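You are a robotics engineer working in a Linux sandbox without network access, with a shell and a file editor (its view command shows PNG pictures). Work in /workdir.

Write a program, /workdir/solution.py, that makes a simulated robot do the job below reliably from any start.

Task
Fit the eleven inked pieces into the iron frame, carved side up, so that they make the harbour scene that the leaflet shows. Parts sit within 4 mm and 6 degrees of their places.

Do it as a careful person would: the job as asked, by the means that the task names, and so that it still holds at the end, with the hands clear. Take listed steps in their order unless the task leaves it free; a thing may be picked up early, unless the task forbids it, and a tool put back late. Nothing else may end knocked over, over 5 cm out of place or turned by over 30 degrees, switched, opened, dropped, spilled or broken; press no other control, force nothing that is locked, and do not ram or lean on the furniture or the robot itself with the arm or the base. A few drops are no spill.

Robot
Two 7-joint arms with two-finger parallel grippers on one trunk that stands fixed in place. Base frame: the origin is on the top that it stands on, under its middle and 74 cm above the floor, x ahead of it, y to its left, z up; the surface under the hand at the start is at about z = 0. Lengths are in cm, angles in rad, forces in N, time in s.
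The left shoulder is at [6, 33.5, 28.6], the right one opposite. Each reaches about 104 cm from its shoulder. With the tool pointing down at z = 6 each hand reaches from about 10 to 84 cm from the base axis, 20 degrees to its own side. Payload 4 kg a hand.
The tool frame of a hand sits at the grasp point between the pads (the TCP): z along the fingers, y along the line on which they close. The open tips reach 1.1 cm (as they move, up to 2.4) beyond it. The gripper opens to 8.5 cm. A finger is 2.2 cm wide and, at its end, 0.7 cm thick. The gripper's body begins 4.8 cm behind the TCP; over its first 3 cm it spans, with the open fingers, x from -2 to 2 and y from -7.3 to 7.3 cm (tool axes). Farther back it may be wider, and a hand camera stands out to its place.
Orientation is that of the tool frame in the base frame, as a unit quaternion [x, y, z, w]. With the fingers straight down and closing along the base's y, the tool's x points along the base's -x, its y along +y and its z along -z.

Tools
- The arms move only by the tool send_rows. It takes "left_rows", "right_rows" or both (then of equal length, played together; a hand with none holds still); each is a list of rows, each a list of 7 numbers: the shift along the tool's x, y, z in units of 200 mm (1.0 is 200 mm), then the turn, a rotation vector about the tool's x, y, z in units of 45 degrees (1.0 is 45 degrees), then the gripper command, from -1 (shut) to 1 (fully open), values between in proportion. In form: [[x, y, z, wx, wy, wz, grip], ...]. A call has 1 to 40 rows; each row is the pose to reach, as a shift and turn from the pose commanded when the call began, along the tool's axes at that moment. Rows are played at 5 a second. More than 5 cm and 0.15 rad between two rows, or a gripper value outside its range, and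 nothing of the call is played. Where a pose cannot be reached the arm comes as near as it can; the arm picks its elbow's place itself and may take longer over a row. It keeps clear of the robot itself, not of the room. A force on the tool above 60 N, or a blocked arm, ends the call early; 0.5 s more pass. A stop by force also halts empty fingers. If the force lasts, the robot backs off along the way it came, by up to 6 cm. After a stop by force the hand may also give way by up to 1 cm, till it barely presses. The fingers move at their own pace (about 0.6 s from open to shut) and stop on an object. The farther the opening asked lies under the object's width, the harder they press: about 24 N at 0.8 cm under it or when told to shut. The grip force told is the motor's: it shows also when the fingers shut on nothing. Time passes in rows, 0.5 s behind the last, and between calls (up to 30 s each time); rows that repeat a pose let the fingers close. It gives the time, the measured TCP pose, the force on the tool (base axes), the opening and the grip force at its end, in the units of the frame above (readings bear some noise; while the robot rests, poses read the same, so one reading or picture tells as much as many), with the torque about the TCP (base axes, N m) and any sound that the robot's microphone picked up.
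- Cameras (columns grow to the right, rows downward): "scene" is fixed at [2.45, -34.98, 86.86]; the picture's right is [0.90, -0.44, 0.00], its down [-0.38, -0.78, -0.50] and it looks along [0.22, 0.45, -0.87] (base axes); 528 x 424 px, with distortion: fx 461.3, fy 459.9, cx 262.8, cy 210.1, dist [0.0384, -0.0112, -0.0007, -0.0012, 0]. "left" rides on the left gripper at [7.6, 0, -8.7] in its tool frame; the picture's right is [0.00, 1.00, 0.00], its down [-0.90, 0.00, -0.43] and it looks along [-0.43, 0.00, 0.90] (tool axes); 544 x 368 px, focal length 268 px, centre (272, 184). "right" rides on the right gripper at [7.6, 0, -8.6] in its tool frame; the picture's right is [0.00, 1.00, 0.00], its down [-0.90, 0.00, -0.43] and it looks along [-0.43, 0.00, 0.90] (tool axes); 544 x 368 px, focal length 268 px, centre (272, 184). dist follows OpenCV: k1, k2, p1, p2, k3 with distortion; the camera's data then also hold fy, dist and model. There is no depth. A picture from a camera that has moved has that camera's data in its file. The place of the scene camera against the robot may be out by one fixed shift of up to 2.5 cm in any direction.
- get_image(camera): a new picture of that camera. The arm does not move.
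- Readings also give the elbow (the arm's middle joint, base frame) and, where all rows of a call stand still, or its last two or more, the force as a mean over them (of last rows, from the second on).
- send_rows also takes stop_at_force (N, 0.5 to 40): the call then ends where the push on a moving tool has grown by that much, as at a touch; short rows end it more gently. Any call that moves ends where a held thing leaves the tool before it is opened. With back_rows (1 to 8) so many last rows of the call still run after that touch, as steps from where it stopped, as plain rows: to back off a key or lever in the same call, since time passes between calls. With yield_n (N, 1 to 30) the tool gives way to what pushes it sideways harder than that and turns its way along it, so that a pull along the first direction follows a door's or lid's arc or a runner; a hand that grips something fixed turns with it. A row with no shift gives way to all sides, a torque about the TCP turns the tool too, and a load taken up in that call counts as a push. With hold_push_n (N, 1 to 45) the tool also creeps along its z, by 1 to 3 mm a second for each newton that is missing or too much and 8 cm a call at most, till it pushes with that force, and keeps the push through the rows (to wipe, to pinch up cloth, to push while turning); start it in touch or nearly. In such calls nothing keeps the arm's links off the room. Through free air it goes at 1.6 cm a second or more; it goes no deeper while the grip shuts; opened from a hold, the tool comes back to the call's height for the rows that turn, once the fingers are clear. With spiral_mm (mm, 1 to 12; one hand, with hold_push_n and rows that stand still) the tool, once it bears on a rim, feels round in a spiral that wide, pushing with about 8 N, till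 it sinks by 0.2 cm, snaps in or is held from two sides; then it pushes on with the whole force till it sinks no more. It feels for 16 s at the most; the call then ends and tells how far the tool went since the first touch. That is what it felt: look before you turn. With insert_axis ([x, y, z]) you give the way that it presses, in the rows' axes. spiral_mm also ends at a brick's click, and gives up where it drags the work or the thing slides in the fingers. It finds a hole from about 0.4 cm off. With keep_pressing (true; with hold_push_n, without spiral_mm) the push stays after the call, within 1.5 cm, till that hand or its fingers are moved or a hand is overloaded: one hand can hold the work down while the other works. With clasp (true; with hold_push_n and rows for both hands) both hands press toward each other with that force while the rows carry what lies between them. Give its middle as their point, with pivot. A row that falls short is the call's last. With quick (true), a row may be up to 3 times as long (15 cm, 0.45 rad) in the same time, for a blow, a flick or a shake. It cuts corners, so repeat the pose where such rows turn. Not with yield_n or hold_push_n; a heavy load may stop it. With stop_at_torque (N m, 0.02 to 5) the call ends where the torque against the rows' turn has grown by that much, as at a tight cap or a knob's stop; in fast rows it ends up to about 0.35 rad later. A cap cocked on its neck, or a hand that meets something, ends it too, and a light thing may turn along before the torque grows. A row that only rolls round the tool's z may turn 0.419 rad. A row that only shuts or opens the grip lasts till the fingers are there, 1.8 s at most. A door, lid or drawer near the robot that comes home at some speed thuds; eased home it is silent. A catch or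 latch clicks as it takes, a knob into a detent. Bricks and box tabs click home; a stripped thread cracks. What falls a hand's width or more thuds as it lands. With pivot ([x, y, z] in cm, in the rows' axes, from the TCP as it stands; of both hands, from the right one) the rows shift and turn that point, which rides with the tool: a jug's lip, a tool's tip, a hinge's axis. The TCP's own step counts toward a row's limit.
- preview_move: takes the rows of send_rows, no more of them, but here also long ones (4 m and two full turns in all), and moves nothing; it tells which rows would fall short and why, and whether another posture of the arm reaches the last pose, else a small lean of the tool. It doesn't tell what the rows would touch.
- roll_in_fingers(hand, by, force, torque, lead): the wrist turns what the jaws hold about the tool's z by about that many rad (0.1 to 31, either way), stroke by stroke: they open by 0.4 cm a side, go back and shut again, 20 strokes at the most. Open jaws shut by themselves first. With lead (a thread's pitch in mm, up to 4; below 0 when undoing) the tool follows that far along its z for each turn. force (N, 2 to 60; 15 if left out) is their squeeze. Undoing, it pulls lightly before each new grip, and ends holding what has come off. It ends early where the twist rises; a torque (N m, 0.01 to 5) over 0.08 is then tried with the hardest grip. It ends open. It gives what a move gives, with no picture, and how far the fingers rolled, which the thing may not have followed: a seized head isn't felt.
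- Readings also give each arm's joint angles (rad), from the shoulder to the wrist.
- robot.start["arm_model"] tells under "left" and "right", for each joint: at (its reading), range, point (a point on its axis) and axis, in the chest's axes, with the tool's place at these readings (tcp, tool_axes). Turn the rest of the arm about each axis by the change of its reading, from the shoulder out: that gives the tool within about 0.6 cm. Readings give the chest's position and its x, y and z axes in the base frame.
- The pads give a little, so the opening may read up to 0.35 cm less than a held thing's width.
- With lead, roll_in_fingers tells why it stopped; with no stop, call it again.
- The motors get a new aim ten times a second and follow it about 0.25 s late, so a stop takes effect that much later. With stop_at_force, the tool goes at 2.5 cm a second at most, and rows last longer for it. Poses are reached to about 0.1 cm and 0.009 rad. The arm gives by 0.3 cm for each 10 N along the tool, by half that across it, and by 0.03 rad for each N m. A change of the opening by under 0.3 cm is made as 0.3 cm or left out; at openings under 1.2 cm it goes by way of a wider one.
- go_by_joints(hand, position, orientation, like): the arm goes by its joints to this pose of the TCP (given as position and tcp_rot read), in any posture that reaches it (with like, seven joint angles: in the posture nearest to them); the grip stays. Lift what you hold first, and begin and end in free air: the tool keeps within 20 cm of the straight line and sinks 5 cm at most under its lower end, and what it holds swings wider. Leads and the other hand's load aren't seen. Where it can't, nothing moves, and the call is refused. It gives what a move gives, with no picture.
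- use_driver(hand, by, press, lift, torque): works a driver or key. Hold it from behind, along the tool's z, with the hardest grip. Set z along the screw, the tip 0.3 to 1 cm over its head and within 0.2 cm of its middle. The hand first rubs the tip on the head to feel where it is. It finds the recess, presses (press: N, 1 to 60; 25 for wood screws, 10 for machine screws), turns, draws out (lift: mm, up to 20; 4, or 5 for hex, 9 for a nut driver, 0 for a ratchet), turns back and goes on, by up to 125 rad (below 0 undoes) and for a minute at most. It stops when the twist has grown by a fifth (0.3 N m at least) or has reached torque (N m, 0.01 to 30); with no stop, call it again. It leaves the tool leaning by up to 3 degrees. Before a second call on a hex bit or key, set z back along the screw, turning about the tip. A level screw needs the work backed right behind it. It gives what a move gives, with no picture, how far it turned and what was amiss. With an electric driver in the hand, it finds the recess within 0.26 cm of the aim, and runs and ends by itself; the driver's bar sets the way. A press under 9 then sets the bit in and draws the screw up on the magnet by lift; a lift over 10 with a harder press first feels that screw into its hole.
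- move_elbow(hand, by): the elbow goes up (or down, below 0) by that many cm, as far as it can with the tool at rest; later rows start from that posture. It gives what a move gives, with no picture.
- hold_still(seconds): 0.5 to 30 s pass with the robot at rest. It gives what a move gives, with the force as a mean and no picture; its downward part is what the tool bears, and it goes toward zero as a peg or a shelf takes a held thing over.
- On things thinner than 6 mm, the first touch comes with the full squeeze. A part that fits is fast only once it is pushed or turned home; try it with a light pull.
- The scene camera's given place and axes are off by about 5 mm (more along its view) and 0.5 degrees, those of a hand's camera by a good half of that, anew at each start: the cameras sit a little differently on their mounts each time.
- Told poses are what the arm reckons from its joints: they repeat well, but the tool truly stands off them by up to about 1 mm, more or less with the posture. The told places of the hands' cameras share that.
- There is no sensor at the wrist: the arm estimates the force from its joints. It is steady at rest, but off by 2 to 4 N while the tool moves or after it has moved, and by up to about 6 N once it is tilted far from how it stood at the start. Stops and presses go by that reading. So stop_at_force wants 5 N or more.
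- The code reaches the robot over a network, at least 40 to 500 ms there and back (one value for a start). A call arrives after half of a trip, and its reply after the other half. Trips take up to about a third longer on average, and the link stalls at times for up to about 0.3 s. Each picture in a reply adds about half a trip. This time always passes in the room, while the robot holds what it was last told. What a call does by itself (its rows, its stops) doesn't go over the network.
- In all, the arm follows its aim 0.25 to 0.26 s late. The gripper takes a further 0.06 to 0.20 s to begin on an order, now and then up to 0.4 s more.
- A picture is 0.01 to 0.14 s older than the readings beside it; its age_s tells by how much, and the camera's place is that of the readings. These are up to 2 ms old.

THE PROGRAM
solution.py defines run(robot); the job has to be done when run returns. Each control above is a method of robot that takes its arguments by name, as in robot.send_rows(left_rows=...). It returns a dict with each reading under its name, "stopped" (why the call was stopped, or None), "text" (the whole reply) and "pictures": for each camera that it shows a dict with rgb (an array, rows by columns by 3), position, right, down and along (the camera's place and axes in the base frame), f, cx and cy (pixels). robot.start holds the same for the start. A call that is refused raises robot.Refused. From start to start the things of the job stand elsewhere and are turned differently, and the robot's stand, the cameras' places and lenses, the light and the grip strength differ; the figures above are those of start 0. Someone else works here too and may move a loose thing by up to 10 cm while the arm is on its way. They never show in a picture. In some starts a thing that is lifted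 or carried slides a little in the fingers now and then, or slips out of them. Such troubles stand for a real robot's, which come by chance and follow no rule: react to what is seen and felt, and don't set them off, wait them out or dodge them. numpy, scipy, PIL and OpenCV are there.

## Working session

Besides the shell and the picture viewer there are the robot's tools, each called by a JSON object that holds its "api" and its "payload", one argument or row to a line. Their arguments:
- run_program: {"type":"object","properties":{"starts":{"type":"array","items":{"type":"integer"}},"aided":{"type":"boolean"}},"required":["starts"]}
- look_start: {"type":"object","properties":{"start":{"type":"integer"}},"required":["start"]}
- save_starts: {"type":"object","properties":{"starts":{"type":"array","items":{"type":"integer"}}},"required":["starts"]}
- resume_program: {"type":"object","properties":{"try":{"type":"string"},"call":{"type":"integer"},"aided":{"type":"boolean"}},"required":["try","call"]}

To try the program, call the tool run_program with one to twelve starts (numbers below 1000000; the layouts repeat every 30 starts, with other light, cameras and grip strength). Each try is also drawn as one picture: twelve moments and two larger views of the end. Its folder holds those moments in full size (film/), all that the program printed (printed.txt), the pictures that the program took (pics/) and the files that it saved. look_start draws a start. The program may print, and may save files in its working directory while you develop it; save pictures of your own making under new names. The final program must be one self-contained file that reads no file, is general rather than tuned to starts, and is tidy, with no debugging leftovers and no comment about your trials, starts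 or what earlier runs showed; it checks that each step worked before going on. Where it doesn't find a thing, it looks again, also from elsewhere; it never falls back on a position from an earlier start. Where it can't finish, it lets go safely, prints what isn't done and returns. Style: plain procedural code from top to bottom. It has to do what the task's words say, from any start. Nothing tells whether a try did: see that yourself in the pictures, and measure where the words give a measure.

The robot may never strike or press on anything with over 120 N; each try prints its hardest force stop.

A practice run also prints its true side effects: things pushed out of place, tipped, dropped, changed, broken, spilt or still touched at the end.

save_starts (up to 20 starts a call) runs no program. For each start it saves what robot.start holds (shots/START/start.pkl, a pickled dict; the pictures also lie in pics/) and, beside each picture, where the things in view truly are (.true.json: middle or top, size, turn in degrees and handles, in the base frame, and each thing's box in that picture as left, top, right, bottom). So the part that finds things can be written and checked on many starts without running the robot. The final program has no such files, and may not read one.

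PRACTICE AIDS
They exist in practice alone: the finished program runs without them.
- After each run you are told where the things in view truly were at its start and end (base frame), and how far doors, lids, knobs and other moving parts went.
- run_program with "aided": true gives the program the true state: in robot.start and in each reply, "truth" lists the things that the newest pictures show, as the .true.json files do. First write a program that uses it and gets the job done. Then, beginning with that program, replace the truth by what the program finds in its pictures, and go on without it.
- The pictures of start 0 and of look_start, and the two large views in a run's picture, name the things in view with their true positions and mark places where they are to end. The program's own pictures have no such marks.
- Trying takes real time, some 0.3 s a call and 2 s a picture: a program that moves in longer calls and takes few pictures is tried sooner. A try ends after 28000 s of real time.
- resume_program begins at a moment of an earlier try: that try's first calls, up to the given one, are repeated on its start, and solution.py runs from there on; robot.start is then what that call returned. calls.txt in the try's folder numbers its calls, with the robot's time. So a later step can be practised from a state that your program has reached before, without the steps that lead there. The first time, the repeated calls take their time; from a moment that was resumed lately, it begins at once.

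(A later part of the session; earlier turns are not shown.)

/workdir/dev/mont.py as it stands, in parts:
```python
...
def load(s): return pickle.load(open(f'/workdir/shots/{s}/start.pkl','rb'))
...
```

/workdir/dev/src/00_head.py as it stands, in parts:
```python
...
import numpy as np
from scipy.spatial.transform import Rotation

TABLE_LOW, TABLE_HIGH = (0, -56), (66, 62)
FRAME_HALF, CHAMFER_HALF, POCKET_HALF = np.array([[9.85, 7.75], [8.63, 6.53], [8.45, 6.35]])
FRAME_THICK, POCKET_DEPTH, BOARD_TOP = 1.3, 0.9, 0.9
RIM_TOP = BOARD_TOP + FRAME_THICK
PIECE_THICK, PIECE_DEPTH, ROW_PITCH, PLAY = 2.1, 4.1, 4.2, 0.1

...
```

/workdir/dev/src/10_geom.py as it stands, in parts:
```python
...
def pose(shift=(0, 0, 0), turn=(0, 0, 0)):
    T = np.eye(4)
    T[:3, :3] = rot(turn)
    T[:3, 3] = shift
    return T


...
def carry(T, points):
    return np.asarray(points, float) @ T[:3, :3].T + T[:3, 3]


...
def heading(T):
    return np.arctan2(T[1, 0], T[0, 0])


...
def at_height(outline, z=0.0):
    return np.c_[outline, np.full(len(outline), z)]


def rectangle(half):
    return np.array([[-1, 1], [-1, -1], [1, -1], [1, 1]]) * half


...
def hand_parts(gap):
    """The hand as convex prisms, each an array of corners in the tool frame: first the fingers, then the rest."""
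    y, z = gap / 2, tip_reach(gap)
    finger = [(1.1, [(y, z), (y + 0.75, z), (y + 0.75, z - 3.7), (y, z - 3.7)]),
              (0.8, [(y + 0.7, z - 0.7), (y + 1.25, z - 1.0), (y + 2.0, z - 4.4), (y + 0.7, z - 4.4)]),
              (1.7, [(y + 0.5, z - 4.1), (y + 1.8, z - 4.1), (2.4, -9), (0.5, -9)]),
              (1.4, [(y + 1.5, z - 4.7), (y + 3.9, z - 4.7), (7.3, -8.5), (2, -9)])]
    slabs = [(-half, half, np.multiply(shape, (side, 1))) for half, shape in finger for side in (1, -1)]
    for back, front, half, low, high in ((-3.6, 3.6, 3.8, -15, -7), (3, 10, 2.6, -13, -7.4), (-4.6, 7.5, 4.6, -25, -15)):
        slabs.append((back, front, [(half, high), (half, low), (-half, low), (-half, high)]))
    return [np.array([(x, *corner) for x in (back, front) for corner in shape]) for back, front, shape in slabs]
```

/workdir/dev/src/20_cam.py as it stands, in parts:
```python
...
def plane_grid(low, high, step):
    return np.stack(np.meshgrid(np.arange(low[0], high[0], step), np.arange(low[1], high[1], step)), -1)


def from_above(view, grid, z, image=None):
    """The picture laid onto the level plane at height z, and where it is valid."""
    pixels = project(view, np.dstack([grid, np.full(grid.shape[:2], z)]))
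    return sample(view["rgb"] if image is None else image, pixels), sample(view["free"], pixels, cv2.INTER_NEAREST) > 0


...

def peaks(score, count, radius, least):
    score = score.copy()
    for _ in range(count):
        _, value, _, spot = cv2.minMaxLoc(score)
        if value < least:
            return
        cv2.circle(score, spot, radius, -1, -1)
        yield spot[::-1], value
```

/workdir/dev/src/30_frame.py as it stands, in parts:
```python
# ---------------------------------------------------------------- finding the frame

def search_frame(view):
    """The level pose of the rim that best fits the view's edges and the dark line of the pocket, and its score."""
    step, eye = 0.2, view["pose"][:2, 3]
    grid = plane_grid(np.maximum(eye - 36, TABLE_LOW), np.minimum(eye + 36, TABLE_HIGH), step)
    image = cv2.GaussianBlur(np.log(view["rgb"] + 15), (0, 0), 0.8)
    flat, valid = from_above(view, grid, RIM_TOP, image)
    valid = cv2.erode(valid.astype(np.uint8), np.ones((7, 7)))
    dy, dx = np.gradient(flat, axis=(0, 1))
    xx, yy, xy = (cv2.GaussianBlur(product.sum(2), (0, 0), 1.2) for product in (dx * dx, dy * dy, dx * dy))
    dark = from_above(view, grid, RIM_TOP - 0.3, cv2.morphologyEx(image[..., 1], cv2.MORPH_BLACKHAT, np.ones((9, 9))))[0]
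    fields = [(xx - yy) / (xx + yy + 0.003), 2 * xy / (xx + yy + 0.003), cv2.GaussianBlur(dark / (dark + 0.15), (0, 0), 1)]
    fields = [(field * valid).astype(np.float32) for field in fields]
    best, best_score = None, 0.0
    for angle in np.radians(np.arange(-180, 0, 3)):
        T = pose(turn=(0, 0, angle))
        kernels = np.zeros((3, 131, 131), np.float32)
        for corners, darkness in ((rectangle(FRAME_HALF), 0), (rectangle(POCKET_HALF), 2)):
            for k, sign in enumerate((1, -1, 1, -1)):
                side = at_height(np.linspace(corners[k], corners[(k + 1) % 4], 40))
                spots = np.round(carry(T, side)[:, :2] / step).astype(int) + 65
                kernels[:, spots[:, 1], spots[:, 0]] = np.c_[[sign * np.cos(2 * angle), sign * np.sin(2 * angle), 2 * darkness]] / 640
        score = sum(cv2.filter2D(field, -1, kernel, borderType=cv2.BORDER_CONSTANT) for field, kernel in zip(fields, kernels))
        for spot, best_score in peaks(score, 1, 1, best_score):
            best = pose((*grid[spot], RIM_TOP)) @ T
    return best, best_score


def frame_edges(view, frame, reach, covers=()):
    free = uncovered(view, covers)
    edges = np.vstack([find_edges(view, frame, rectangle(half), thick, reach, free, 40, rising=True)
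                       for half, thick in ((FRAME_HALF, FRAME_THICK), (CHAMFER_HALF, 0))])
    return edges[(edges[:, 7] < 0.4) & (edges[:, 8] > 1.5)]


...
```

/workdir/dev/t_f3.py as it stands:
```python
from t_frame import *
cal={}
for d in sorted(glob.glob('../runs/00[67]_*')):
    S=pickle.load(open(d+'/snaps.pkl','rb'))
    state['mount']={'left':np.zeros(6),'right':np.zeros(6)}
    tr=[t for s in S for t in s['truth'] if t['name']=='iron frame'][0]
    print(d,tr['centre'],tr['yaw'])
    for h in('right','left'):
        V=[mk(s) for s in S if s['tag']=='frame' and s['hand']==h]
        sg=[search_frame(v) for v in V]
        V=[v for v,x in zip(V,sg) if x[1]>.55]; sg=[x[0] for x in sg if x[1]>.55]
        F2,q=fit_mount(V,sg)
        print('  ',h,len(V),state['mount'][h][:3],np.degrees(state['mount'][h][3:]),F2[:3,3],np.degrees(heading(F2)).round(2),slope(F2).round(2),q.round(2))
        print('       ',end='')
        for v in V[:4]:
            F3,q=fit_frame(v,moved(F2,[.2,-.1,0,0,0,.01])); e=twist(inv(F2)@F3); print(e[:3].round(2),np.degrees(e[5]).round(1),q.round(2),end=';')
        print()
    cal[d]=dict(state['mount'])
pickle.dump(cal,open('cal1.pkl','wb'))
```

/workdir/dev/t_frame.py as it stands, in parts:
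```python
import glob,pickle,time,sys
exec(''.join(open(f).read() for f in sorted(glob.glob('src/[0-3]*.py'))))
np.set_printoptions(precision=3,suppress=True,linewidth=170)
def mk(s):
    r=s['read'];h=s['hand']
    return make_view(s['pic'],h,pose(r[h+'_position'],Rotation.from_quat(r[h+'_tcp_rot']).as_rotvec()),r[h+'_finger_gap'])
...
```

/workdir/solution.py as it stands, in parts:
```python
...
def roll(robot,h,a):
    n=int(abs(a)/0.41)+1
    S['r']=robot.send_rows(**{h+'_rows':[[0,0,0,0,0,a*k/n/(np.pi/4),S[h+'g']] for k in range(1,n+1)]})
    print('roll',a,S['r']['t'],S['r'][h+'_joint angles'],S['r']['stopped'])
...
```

View /workdir/dev/b.png

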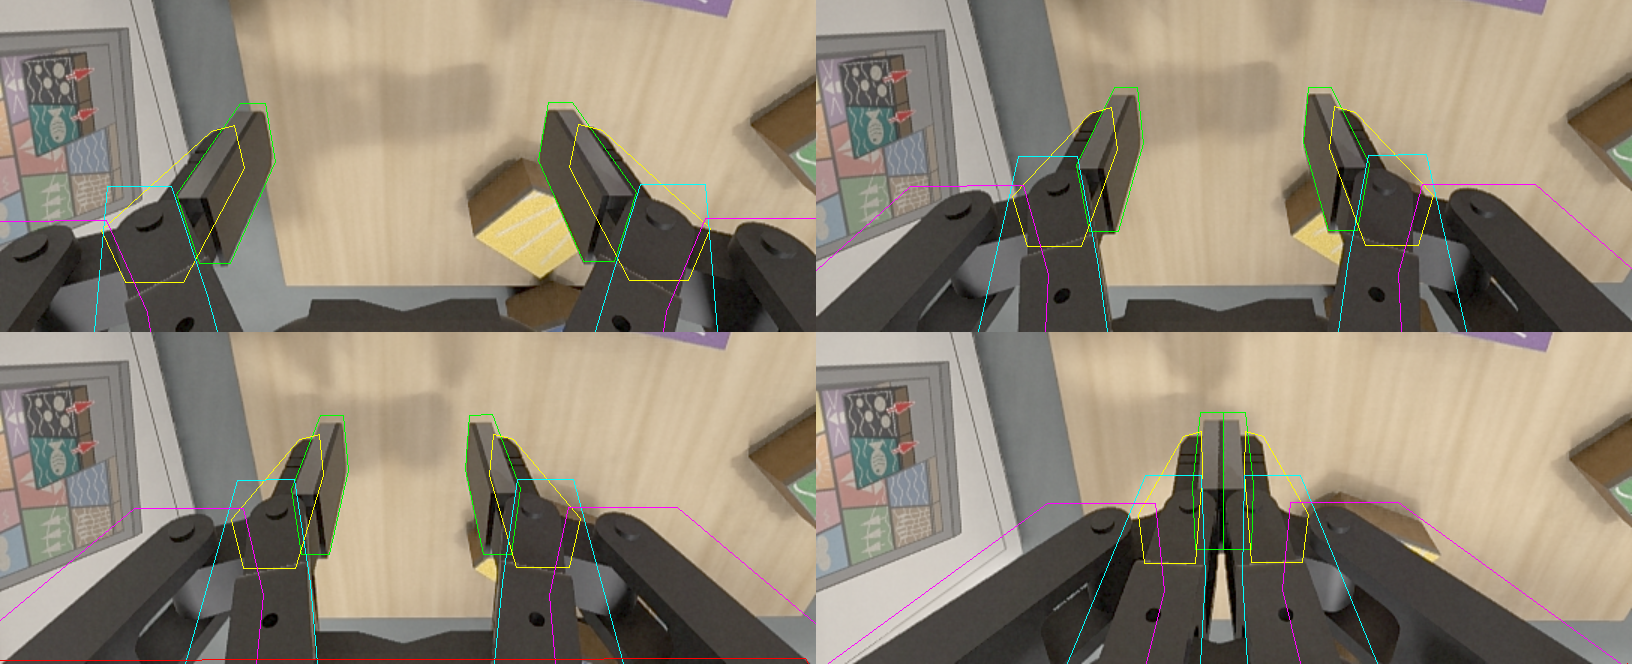

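View /workdir/dev/a.png

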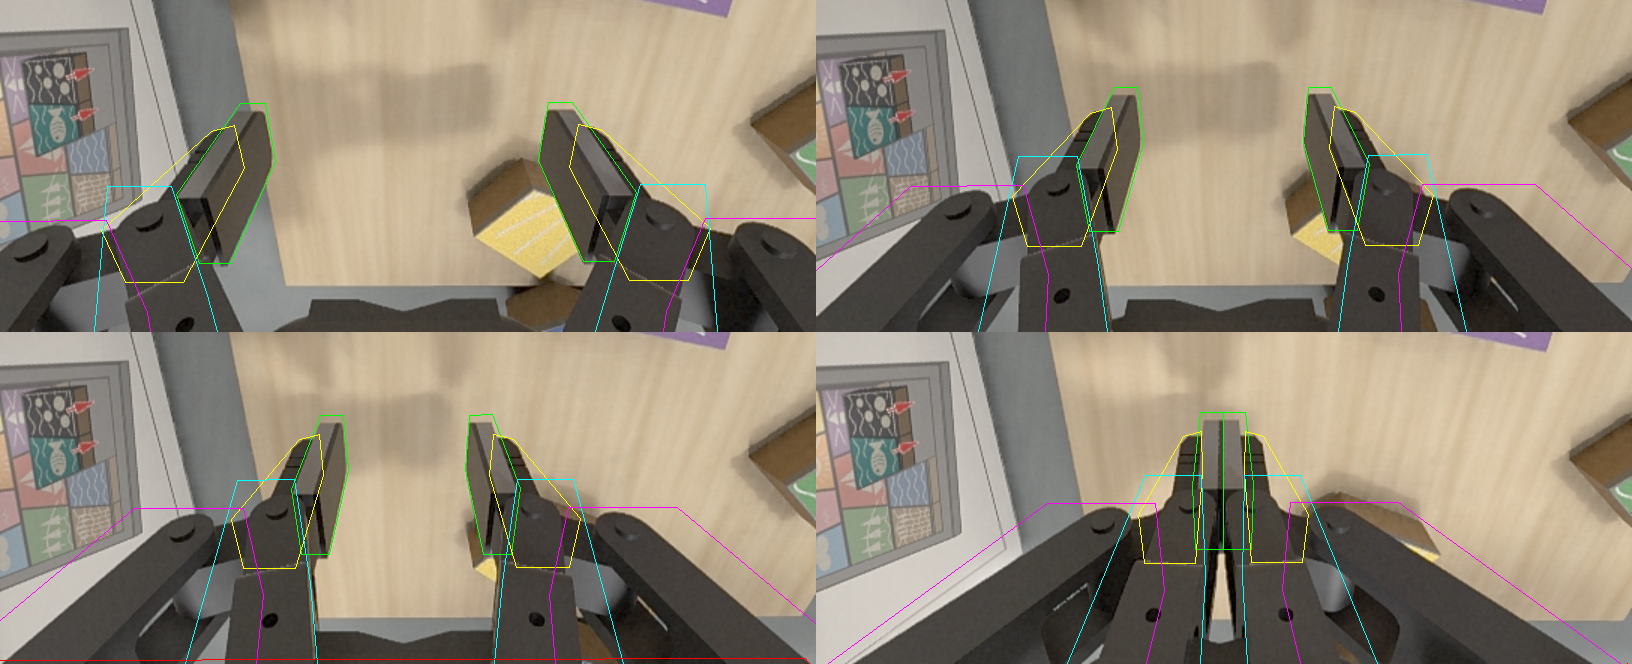

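```bash
cd /workdir/dev; sed -i 's/(7.3, -8.5), (2, -9)/(min(7.3, y + 4.8), -8.5), (2, -9)/; s/(-3.6, 3.6, 3.8, -15, -7)/(-3.6, 3.6, 3.8, -15, -6.1)/; s/(y + 3.9, z - 4.7)/(y + 3.7, z - 4.8)/' src/10_geom.py; sed -i 's/src\/\[0-3\]\*/src\/*/' t_frame.py; python t_r.py
```

```text
../runs/007_start13 4375 6
../runs/007_start19 6532 5
../runs/007_start26 3011 5
../runs/007_start3 3651 6
../runs/007_start5 6594 6
../runs/007_start7 5732 5
```

View /workdir/dev/a.png

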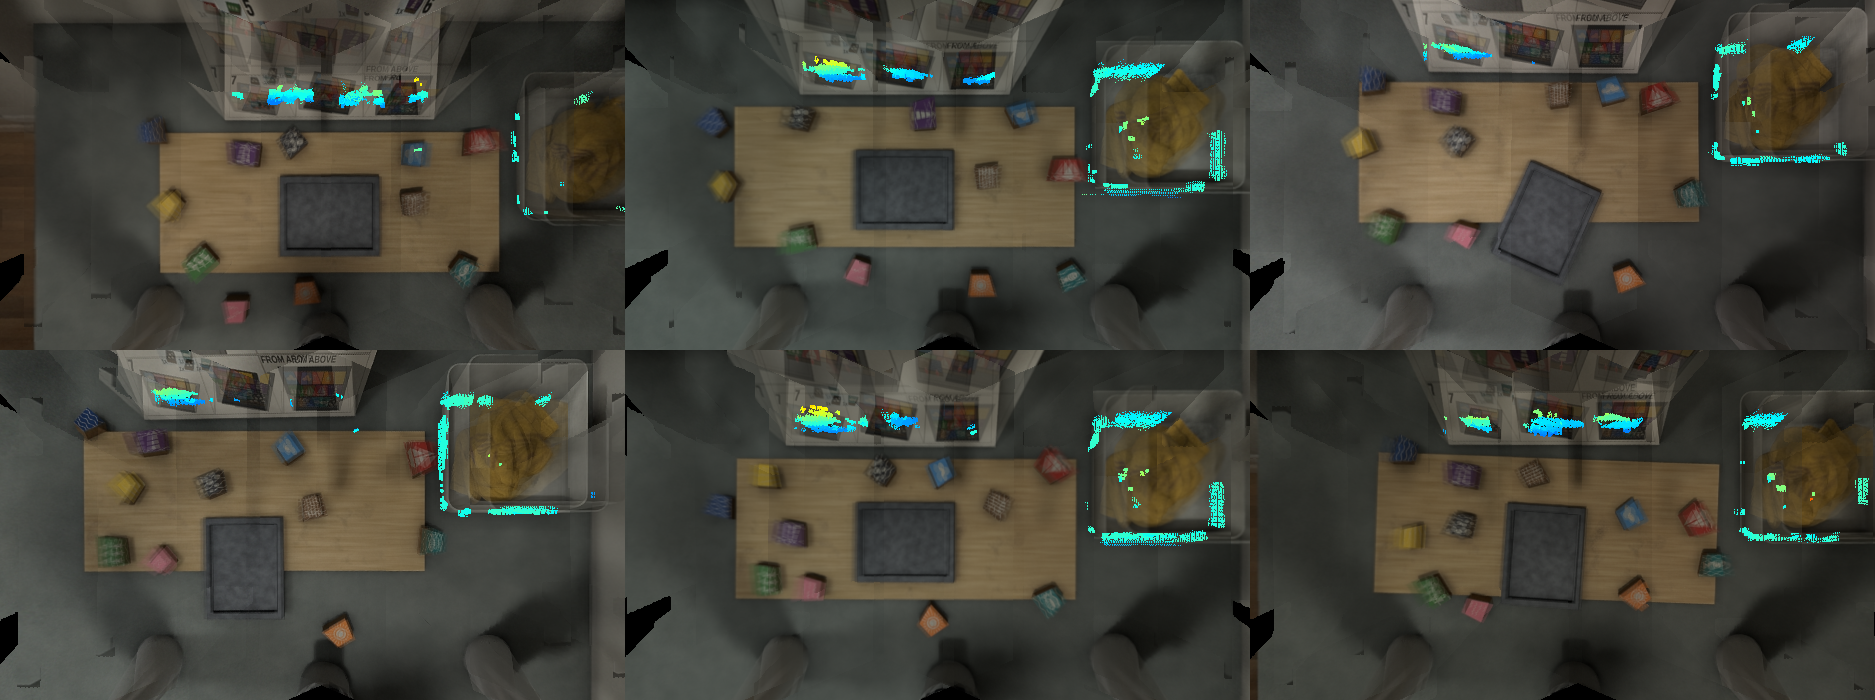

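```bash
cd /workdir/dev; python - <<'E'
s=open('src/30_frame.py').read()
a=s.index('def search_frame'); b=s.index('def frame_edges')
s=s[:a]+'''def line_fields(views, grid, z):
    """What the views show on a level plane: dark lines, edges toward white, and the direction of any edge.

    Directions are complex numbers; that of an edge is squared, as it doesn't matter which side is brighter.
    """
    total, seen = np.zeros((3,) + grid.shape[:2], complex), np.zeros(grid.shape[:2])
    for view in views:
        image = cv2.GaussianBlur(np.log(view["rgb"] + 15), (0, 0), 0.8)
        flat, valid = from_above(view, grid, z, image)
        valid = cv2.erode(valid.astype(np.uint8), np.ones((7, 7)))
        dy, dx = np.gradient(flat, axis=(0, 1))
        rise = dx + 1j * dy
        dark = from_above(view, grid, z - 0.3, cv2.morphologyEx(image[..., 1], cv2.MORPH_BLACKHAT, np.ones((9, 9))))[0]
        whiter = gaussian_filter(rise[..., 2], 1.2)
        total += valid * np.array([gaussian_filter(dark / (dark + 0.15), 1), whiter / (abs(whiter) + 0.04),
                                   gaussian_filter((rise ** 2).sum(2), 1.2) / (gaussian_filter((abs(rise) ** 2).sum(2), 1.2) + 0.003)])
        seen += valid
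    return total / np.maximum(seen, 1)


def sides(half, field, weight):
    corners = rectangle(half)
    return [(a, b, field, weight) for a, b in zip(corners, np.roll(corners, -1, 0))]


def search_shape(views, low, high, z, strokes, degrees):
    """The level pose at which strokes (from, to, field, weight) find most support in the views, and its score."""
    step = 0.2
    grid = plane_grid(low, high, step)
    fields = line_fields(views, grid, z)
    size = int(max(np.linalg.norm(stroke[:2], axis=1).max() for stroke in strokes) / step) + 1
    best, best_score = None, 0.0
    for angle in np.radians(degrees):
        T = pose(turn=(0, 0, angle))
        kernels = np.zeros((3, 2 * size + 1, 2 * size + 1), complex)
        for a, b, field, weight in strokes:
            spots = np.round(carry(T, at_height(np.linspace(a, b, 40)))[:, :2] / step).astype(int) + size
            outward = angle + np.arctan2(a[0] - b[0], b[1] - a[1])
            kernels[field, spots[:, 1], spots[:, 0]] += weight / 40 * np.exp(1j * field * outward)
        score = sum(correlate(part(field), part(kernel)) for field, kernel in zip(fields, kernels)
                    for part in (np.real, np.imag) if part(kernel).any())
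        for spot, best_score in peaks(score, 1, 1, best_score):
            best = pose((*grid[spot], z)) @ T
    return best, best_score


def search_frame(view):
    eye = view["pose"][:2, 3]
    strokes = sides(FRAME_HALF, EDGE, 1 / 16) + sides(POCKET_HALF, EDGE, 1 / 16) + sides(POCKET_HALF, DARK, 1 / 4)
    return search_shape([view], np.maximum(eye - 32, TABLE_LOW), np.minimum(eye + 32, TABLE_HIGH), RIM_TOP, strokes,
                        range(-180, 0, 3))


'''+s[b:]
s=s.replace('finding the frame','finding the frame and what stands around it')
open('src/30_frame.py','w').write(s)
s=open('src/20_cam.py').read()
s=s.replace('def peaks(','''def correlate(image, kernel):
    return cv2.filter2D(image.astype(np.float32), -1, kernel.astype(np.float32), borderType=cv2.BORDER_CONSTANT)


def peaks(''')
open('src/20_cam.py','w').write(s)
s=open('src/00_head.py').read()
s=s.replace('from scipy.spatial','from scipy.ndimage import gaussian_filter\nfrom scipy.spatial')
s=s.replace('PIECE_THICK, PIECE_DEPTH','''BOARD_HALF, TUB_HALF, TUB_TOP = np.array([14, 34]), np.array([12.3, 11.3]), 8.5
LEAFLET_HALF, LEAFLET_TOP, LEAFLET_RISE = 21, 27, 1.4
PIECE_THICK, PIECE_DEPTH''',1)
s+='DARK, WHITER, EDGE = range(3)\n'
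open('src/00_head.py','w').write(s)
E
cat > src/40_room.py <<'E'


def search_room(views):
    """Poses of the board, the tub's rim and the leaflet's foot, each with its score."""
    ends = [(0, y * LEAFLET_HALF) for y in (-1.3, -1, 1, 1.3)]
    foot = [(a, b, WHITER, weight) for a, b, weight in zip(ends, ends[1:], (-0.25, 1, -0.25))]
    shapes = dict(board=(BOARD_TOP, sides(BOARD_HALF, EDGE, 1 / 4), range(-15, 16)),
                  tub=(TUB_TOP, sides(TUB_HALF, EDGE, 1 / 4), range(-90, 90, 3)), leaflet=(0.2, foot, range(-20, 21)))
    return {name: search_shape(views, TABLE_LOW, TABLE_HIGH, *shape) for name, shape in shapes.items()}
E
cat > t_r.py <<'E'
from t_frame import *
cal=pickle.load(open('cal1.pkl','rb'))
for d in list(cal)[1:]:
    S=[s for s in pickle.load(open(d+'/snaps.pkl','rb')) if s['tag']=='survey']; state['mount']=cal[d]
    V=[mk(s) for s in S]; t=time.time(); tr={t['name']:t for s in S for t in s['truth']}
    print(d,[(k,x['centre'],x['yaw'],x['size']) for k,x in tr.items() if 'piece' not in k and 'frame' not in k])
    for k,(T,q) in search_room(V).items(): print('    ',k,T[:2,3].round(1),np.degrees(heading(T)).round(),round(q,2),end='')
    print(' t',round(time.time()-t))
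E
python t_r.py; python t_f3.py | grep -v '^       ' | head -9
```

```text
../runs/006_start0 [35.0, 9.0, 1.6] -90.0
   right 6 [-0.064 -0.145 -0.98 ] [-0.105 -0.246 -0.159] [35.047  8.995  2.2  ] -89.97 0.17 0.88
   left 10 [ 0.104  0.307 -0.647] [ 0.063 -0.052  0.205] [35.072  9.031  2.2  ] -89.97 0.14 0.79
../runs/007_start13 [25.0, -1.0, 1.6] -90.0
   right 4 [-0.234 -0.208  0.275] [-0.152  0.006  0.142] [24.995 -0.96   2.2  ] -90.09 0.06 0.92
   left 4 [ 0.1   -0.207 -0.312] [-0.02   0.036 -0.155] [24.926 -1.038  2.2  ] -89.75 0.07 0.88
../runs/007_start19 [30.0, 9.0, 1.6] -90.0
   right 4 [-0.122 -0.079 -0.182] [-0.298 -0.038 -0.243] [30.045  9.051  2.2  ] -90.08 0.11 0.91
   left 4 [ 0.153  0.029 -0.278] [-0.173  0.014 -0.124] [30.008  8.932  2.2  ] -90.04 0.15 0.9Traceback (most recent call last):
  File "/workdir/dev/t_r.py", line 6, in <module>
    print(d,[(k,x['centre'],x['yaw'],x['size']) for k,x in tr.items() if 'piece' not in k and 'frame' not in k])
                            ~^^^^^^^
KeyError: 'yaw'
```

```bash
cd /workdir/dev; sed -i "s/x\['yaw'\]/x.get('yaw')/" t_r.py; python t_r.py
```

```text
Traceback (most recent call last):
  File "/workdir/dev/t_r.py", line 6, in <module>
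    print(d,[(k,x['centre'],x.get('yaw'),x['size']) for k,x in tr.items() if 'piece' not in k and 'frame' not in k])
                                         ~^^^^^^^^
KeyError: 'size'
```

```bash
cd /workdir/dev; sed -i "s/x\['size'\]/x.get('size')/" t_r.py; python t_r.py
```

```text
../runs/007_start13 [('yellow t-shirt', [37.3, -49.7, 3.5], None, None), ('puzzle block leaflet', [53.8, -1.0, 13.3], -90.0, [42.0, 19.3, 26.5]), ('washing tub', [37.0, -51.0, 4.3], -90.0, [25.0, 23.0, 8.5]), ('puzzle work board', [27.5, -1.0, 0.5], -90.0, [68.0, 28.0, 0.9])]
     board [27.4 -0.8] 0.0 0.75     tub [ 37.2 -51. ] -90.0 0.49     leaflet [44.2 -1. ] 0.0 0.8 t 4
../runs/007_start19 [('yellow t-shirt', [42.2, -39.7, 3.5], None, None), ('washing tub', [42.0, -41.0, 4.3], -90.0, [25.0, 23.0, 8.5]), ('puzzle work board', [32.5, 9.0, 0.5], -90.0, [68.0, 28.0, 0.9]), ('puzzle block leaflet', [58.8, 9.0, 13.3], -90.0, [42.0, 19.3, 26.5])]
     board [32.4  9. ] 0.0 0.72     tub [ 42.2 -41.2] -90.0 0.8     leaflet [49.4  9. ] 0.0 0.76 t 3
../runs/007_start26 [('yellow t-shirt', [47.3, -39.7, 3.5], None, None), ('puzzle work board', [37.5, 9.0, 0.5], -90.0, [68.0, 28.0, 0.9]), ('washing tub', [47.0, -41.0, 4.3], -90.0, [25.0, 23.0, 8.5]), ('puzzle block leaflet', [63.3, 8.0, 13.3], -90.0, [42.0, 19.3, 26.5])]
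     board [37.6  9.2] 0.0 0.64     tub [ 47.2 -41. ] -90.0 0.79     leaflet [53.8  8.2] 0.0 0.75 t 4
../runs/007_start3 [('yellow t-shirt', [47.2, -34.7, 3.5], None, None), ('washing tub', [47.0, -36.0, 4.3], -90.0, [25.0, 23.0, 8.5]), ('puzzle work board', [37.7, 13.9, 0.5], -90.0, [68.0, 28.0, 0.9]), ('puzzle block leaflet', [64.3, 15.1, 13.3], -89.0, [42.0, 19.3, 26.5])]
     board [37.8 14.2] 0.0 0.64     tub [ 47.  -36.2] -90.0 0.81     leaflet [54.8 15.2] 1.0 0.81 t 3
../runs/007_start5 [('yellow t-shirt', [42.3, -39.7, 3.5], None, None), ('washing tub', [42.0, -41.0, 4.3], -90.0, [25.0, 23.0, 8.5]), ('puzzle work board', [32.1, 8.8, 0.5], -90.0, [68.0, 28.0, 0.9]), ('puzzle block leaflet', [58.5, 11.8, 13.3], -90.0, [42.0, 19.3, 26.5])]
     board [32.   8.6] 0.0 0.78     tub [ 42.4 -41.2] -90.0 0.77     leaflet [49.  11.8] 0.0 0.76 t 3
../runs/007_start7 [('yellow t-shirt', [42.3, -44.7, 3.5], None, None), ('washing tub', [42.0, -46.0, 4.3], -90.0, [25.0, 23.0, 8.5]), ('puzzle work board', [32.3, 5.5, 0.5], -92.0, [68.0, 28.0, 0.9]), ('puzzle block leaflet', [58.8, 4.0, 13.3], -90.0, [42.0, 19.3, 26.5])]
     board [32.2  5.6] -2.0 0.66     tub [ 42.2 -46. ] -90.0 0.61     leaflet [49.4  4.4] 0.0 0.79 t 3
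```

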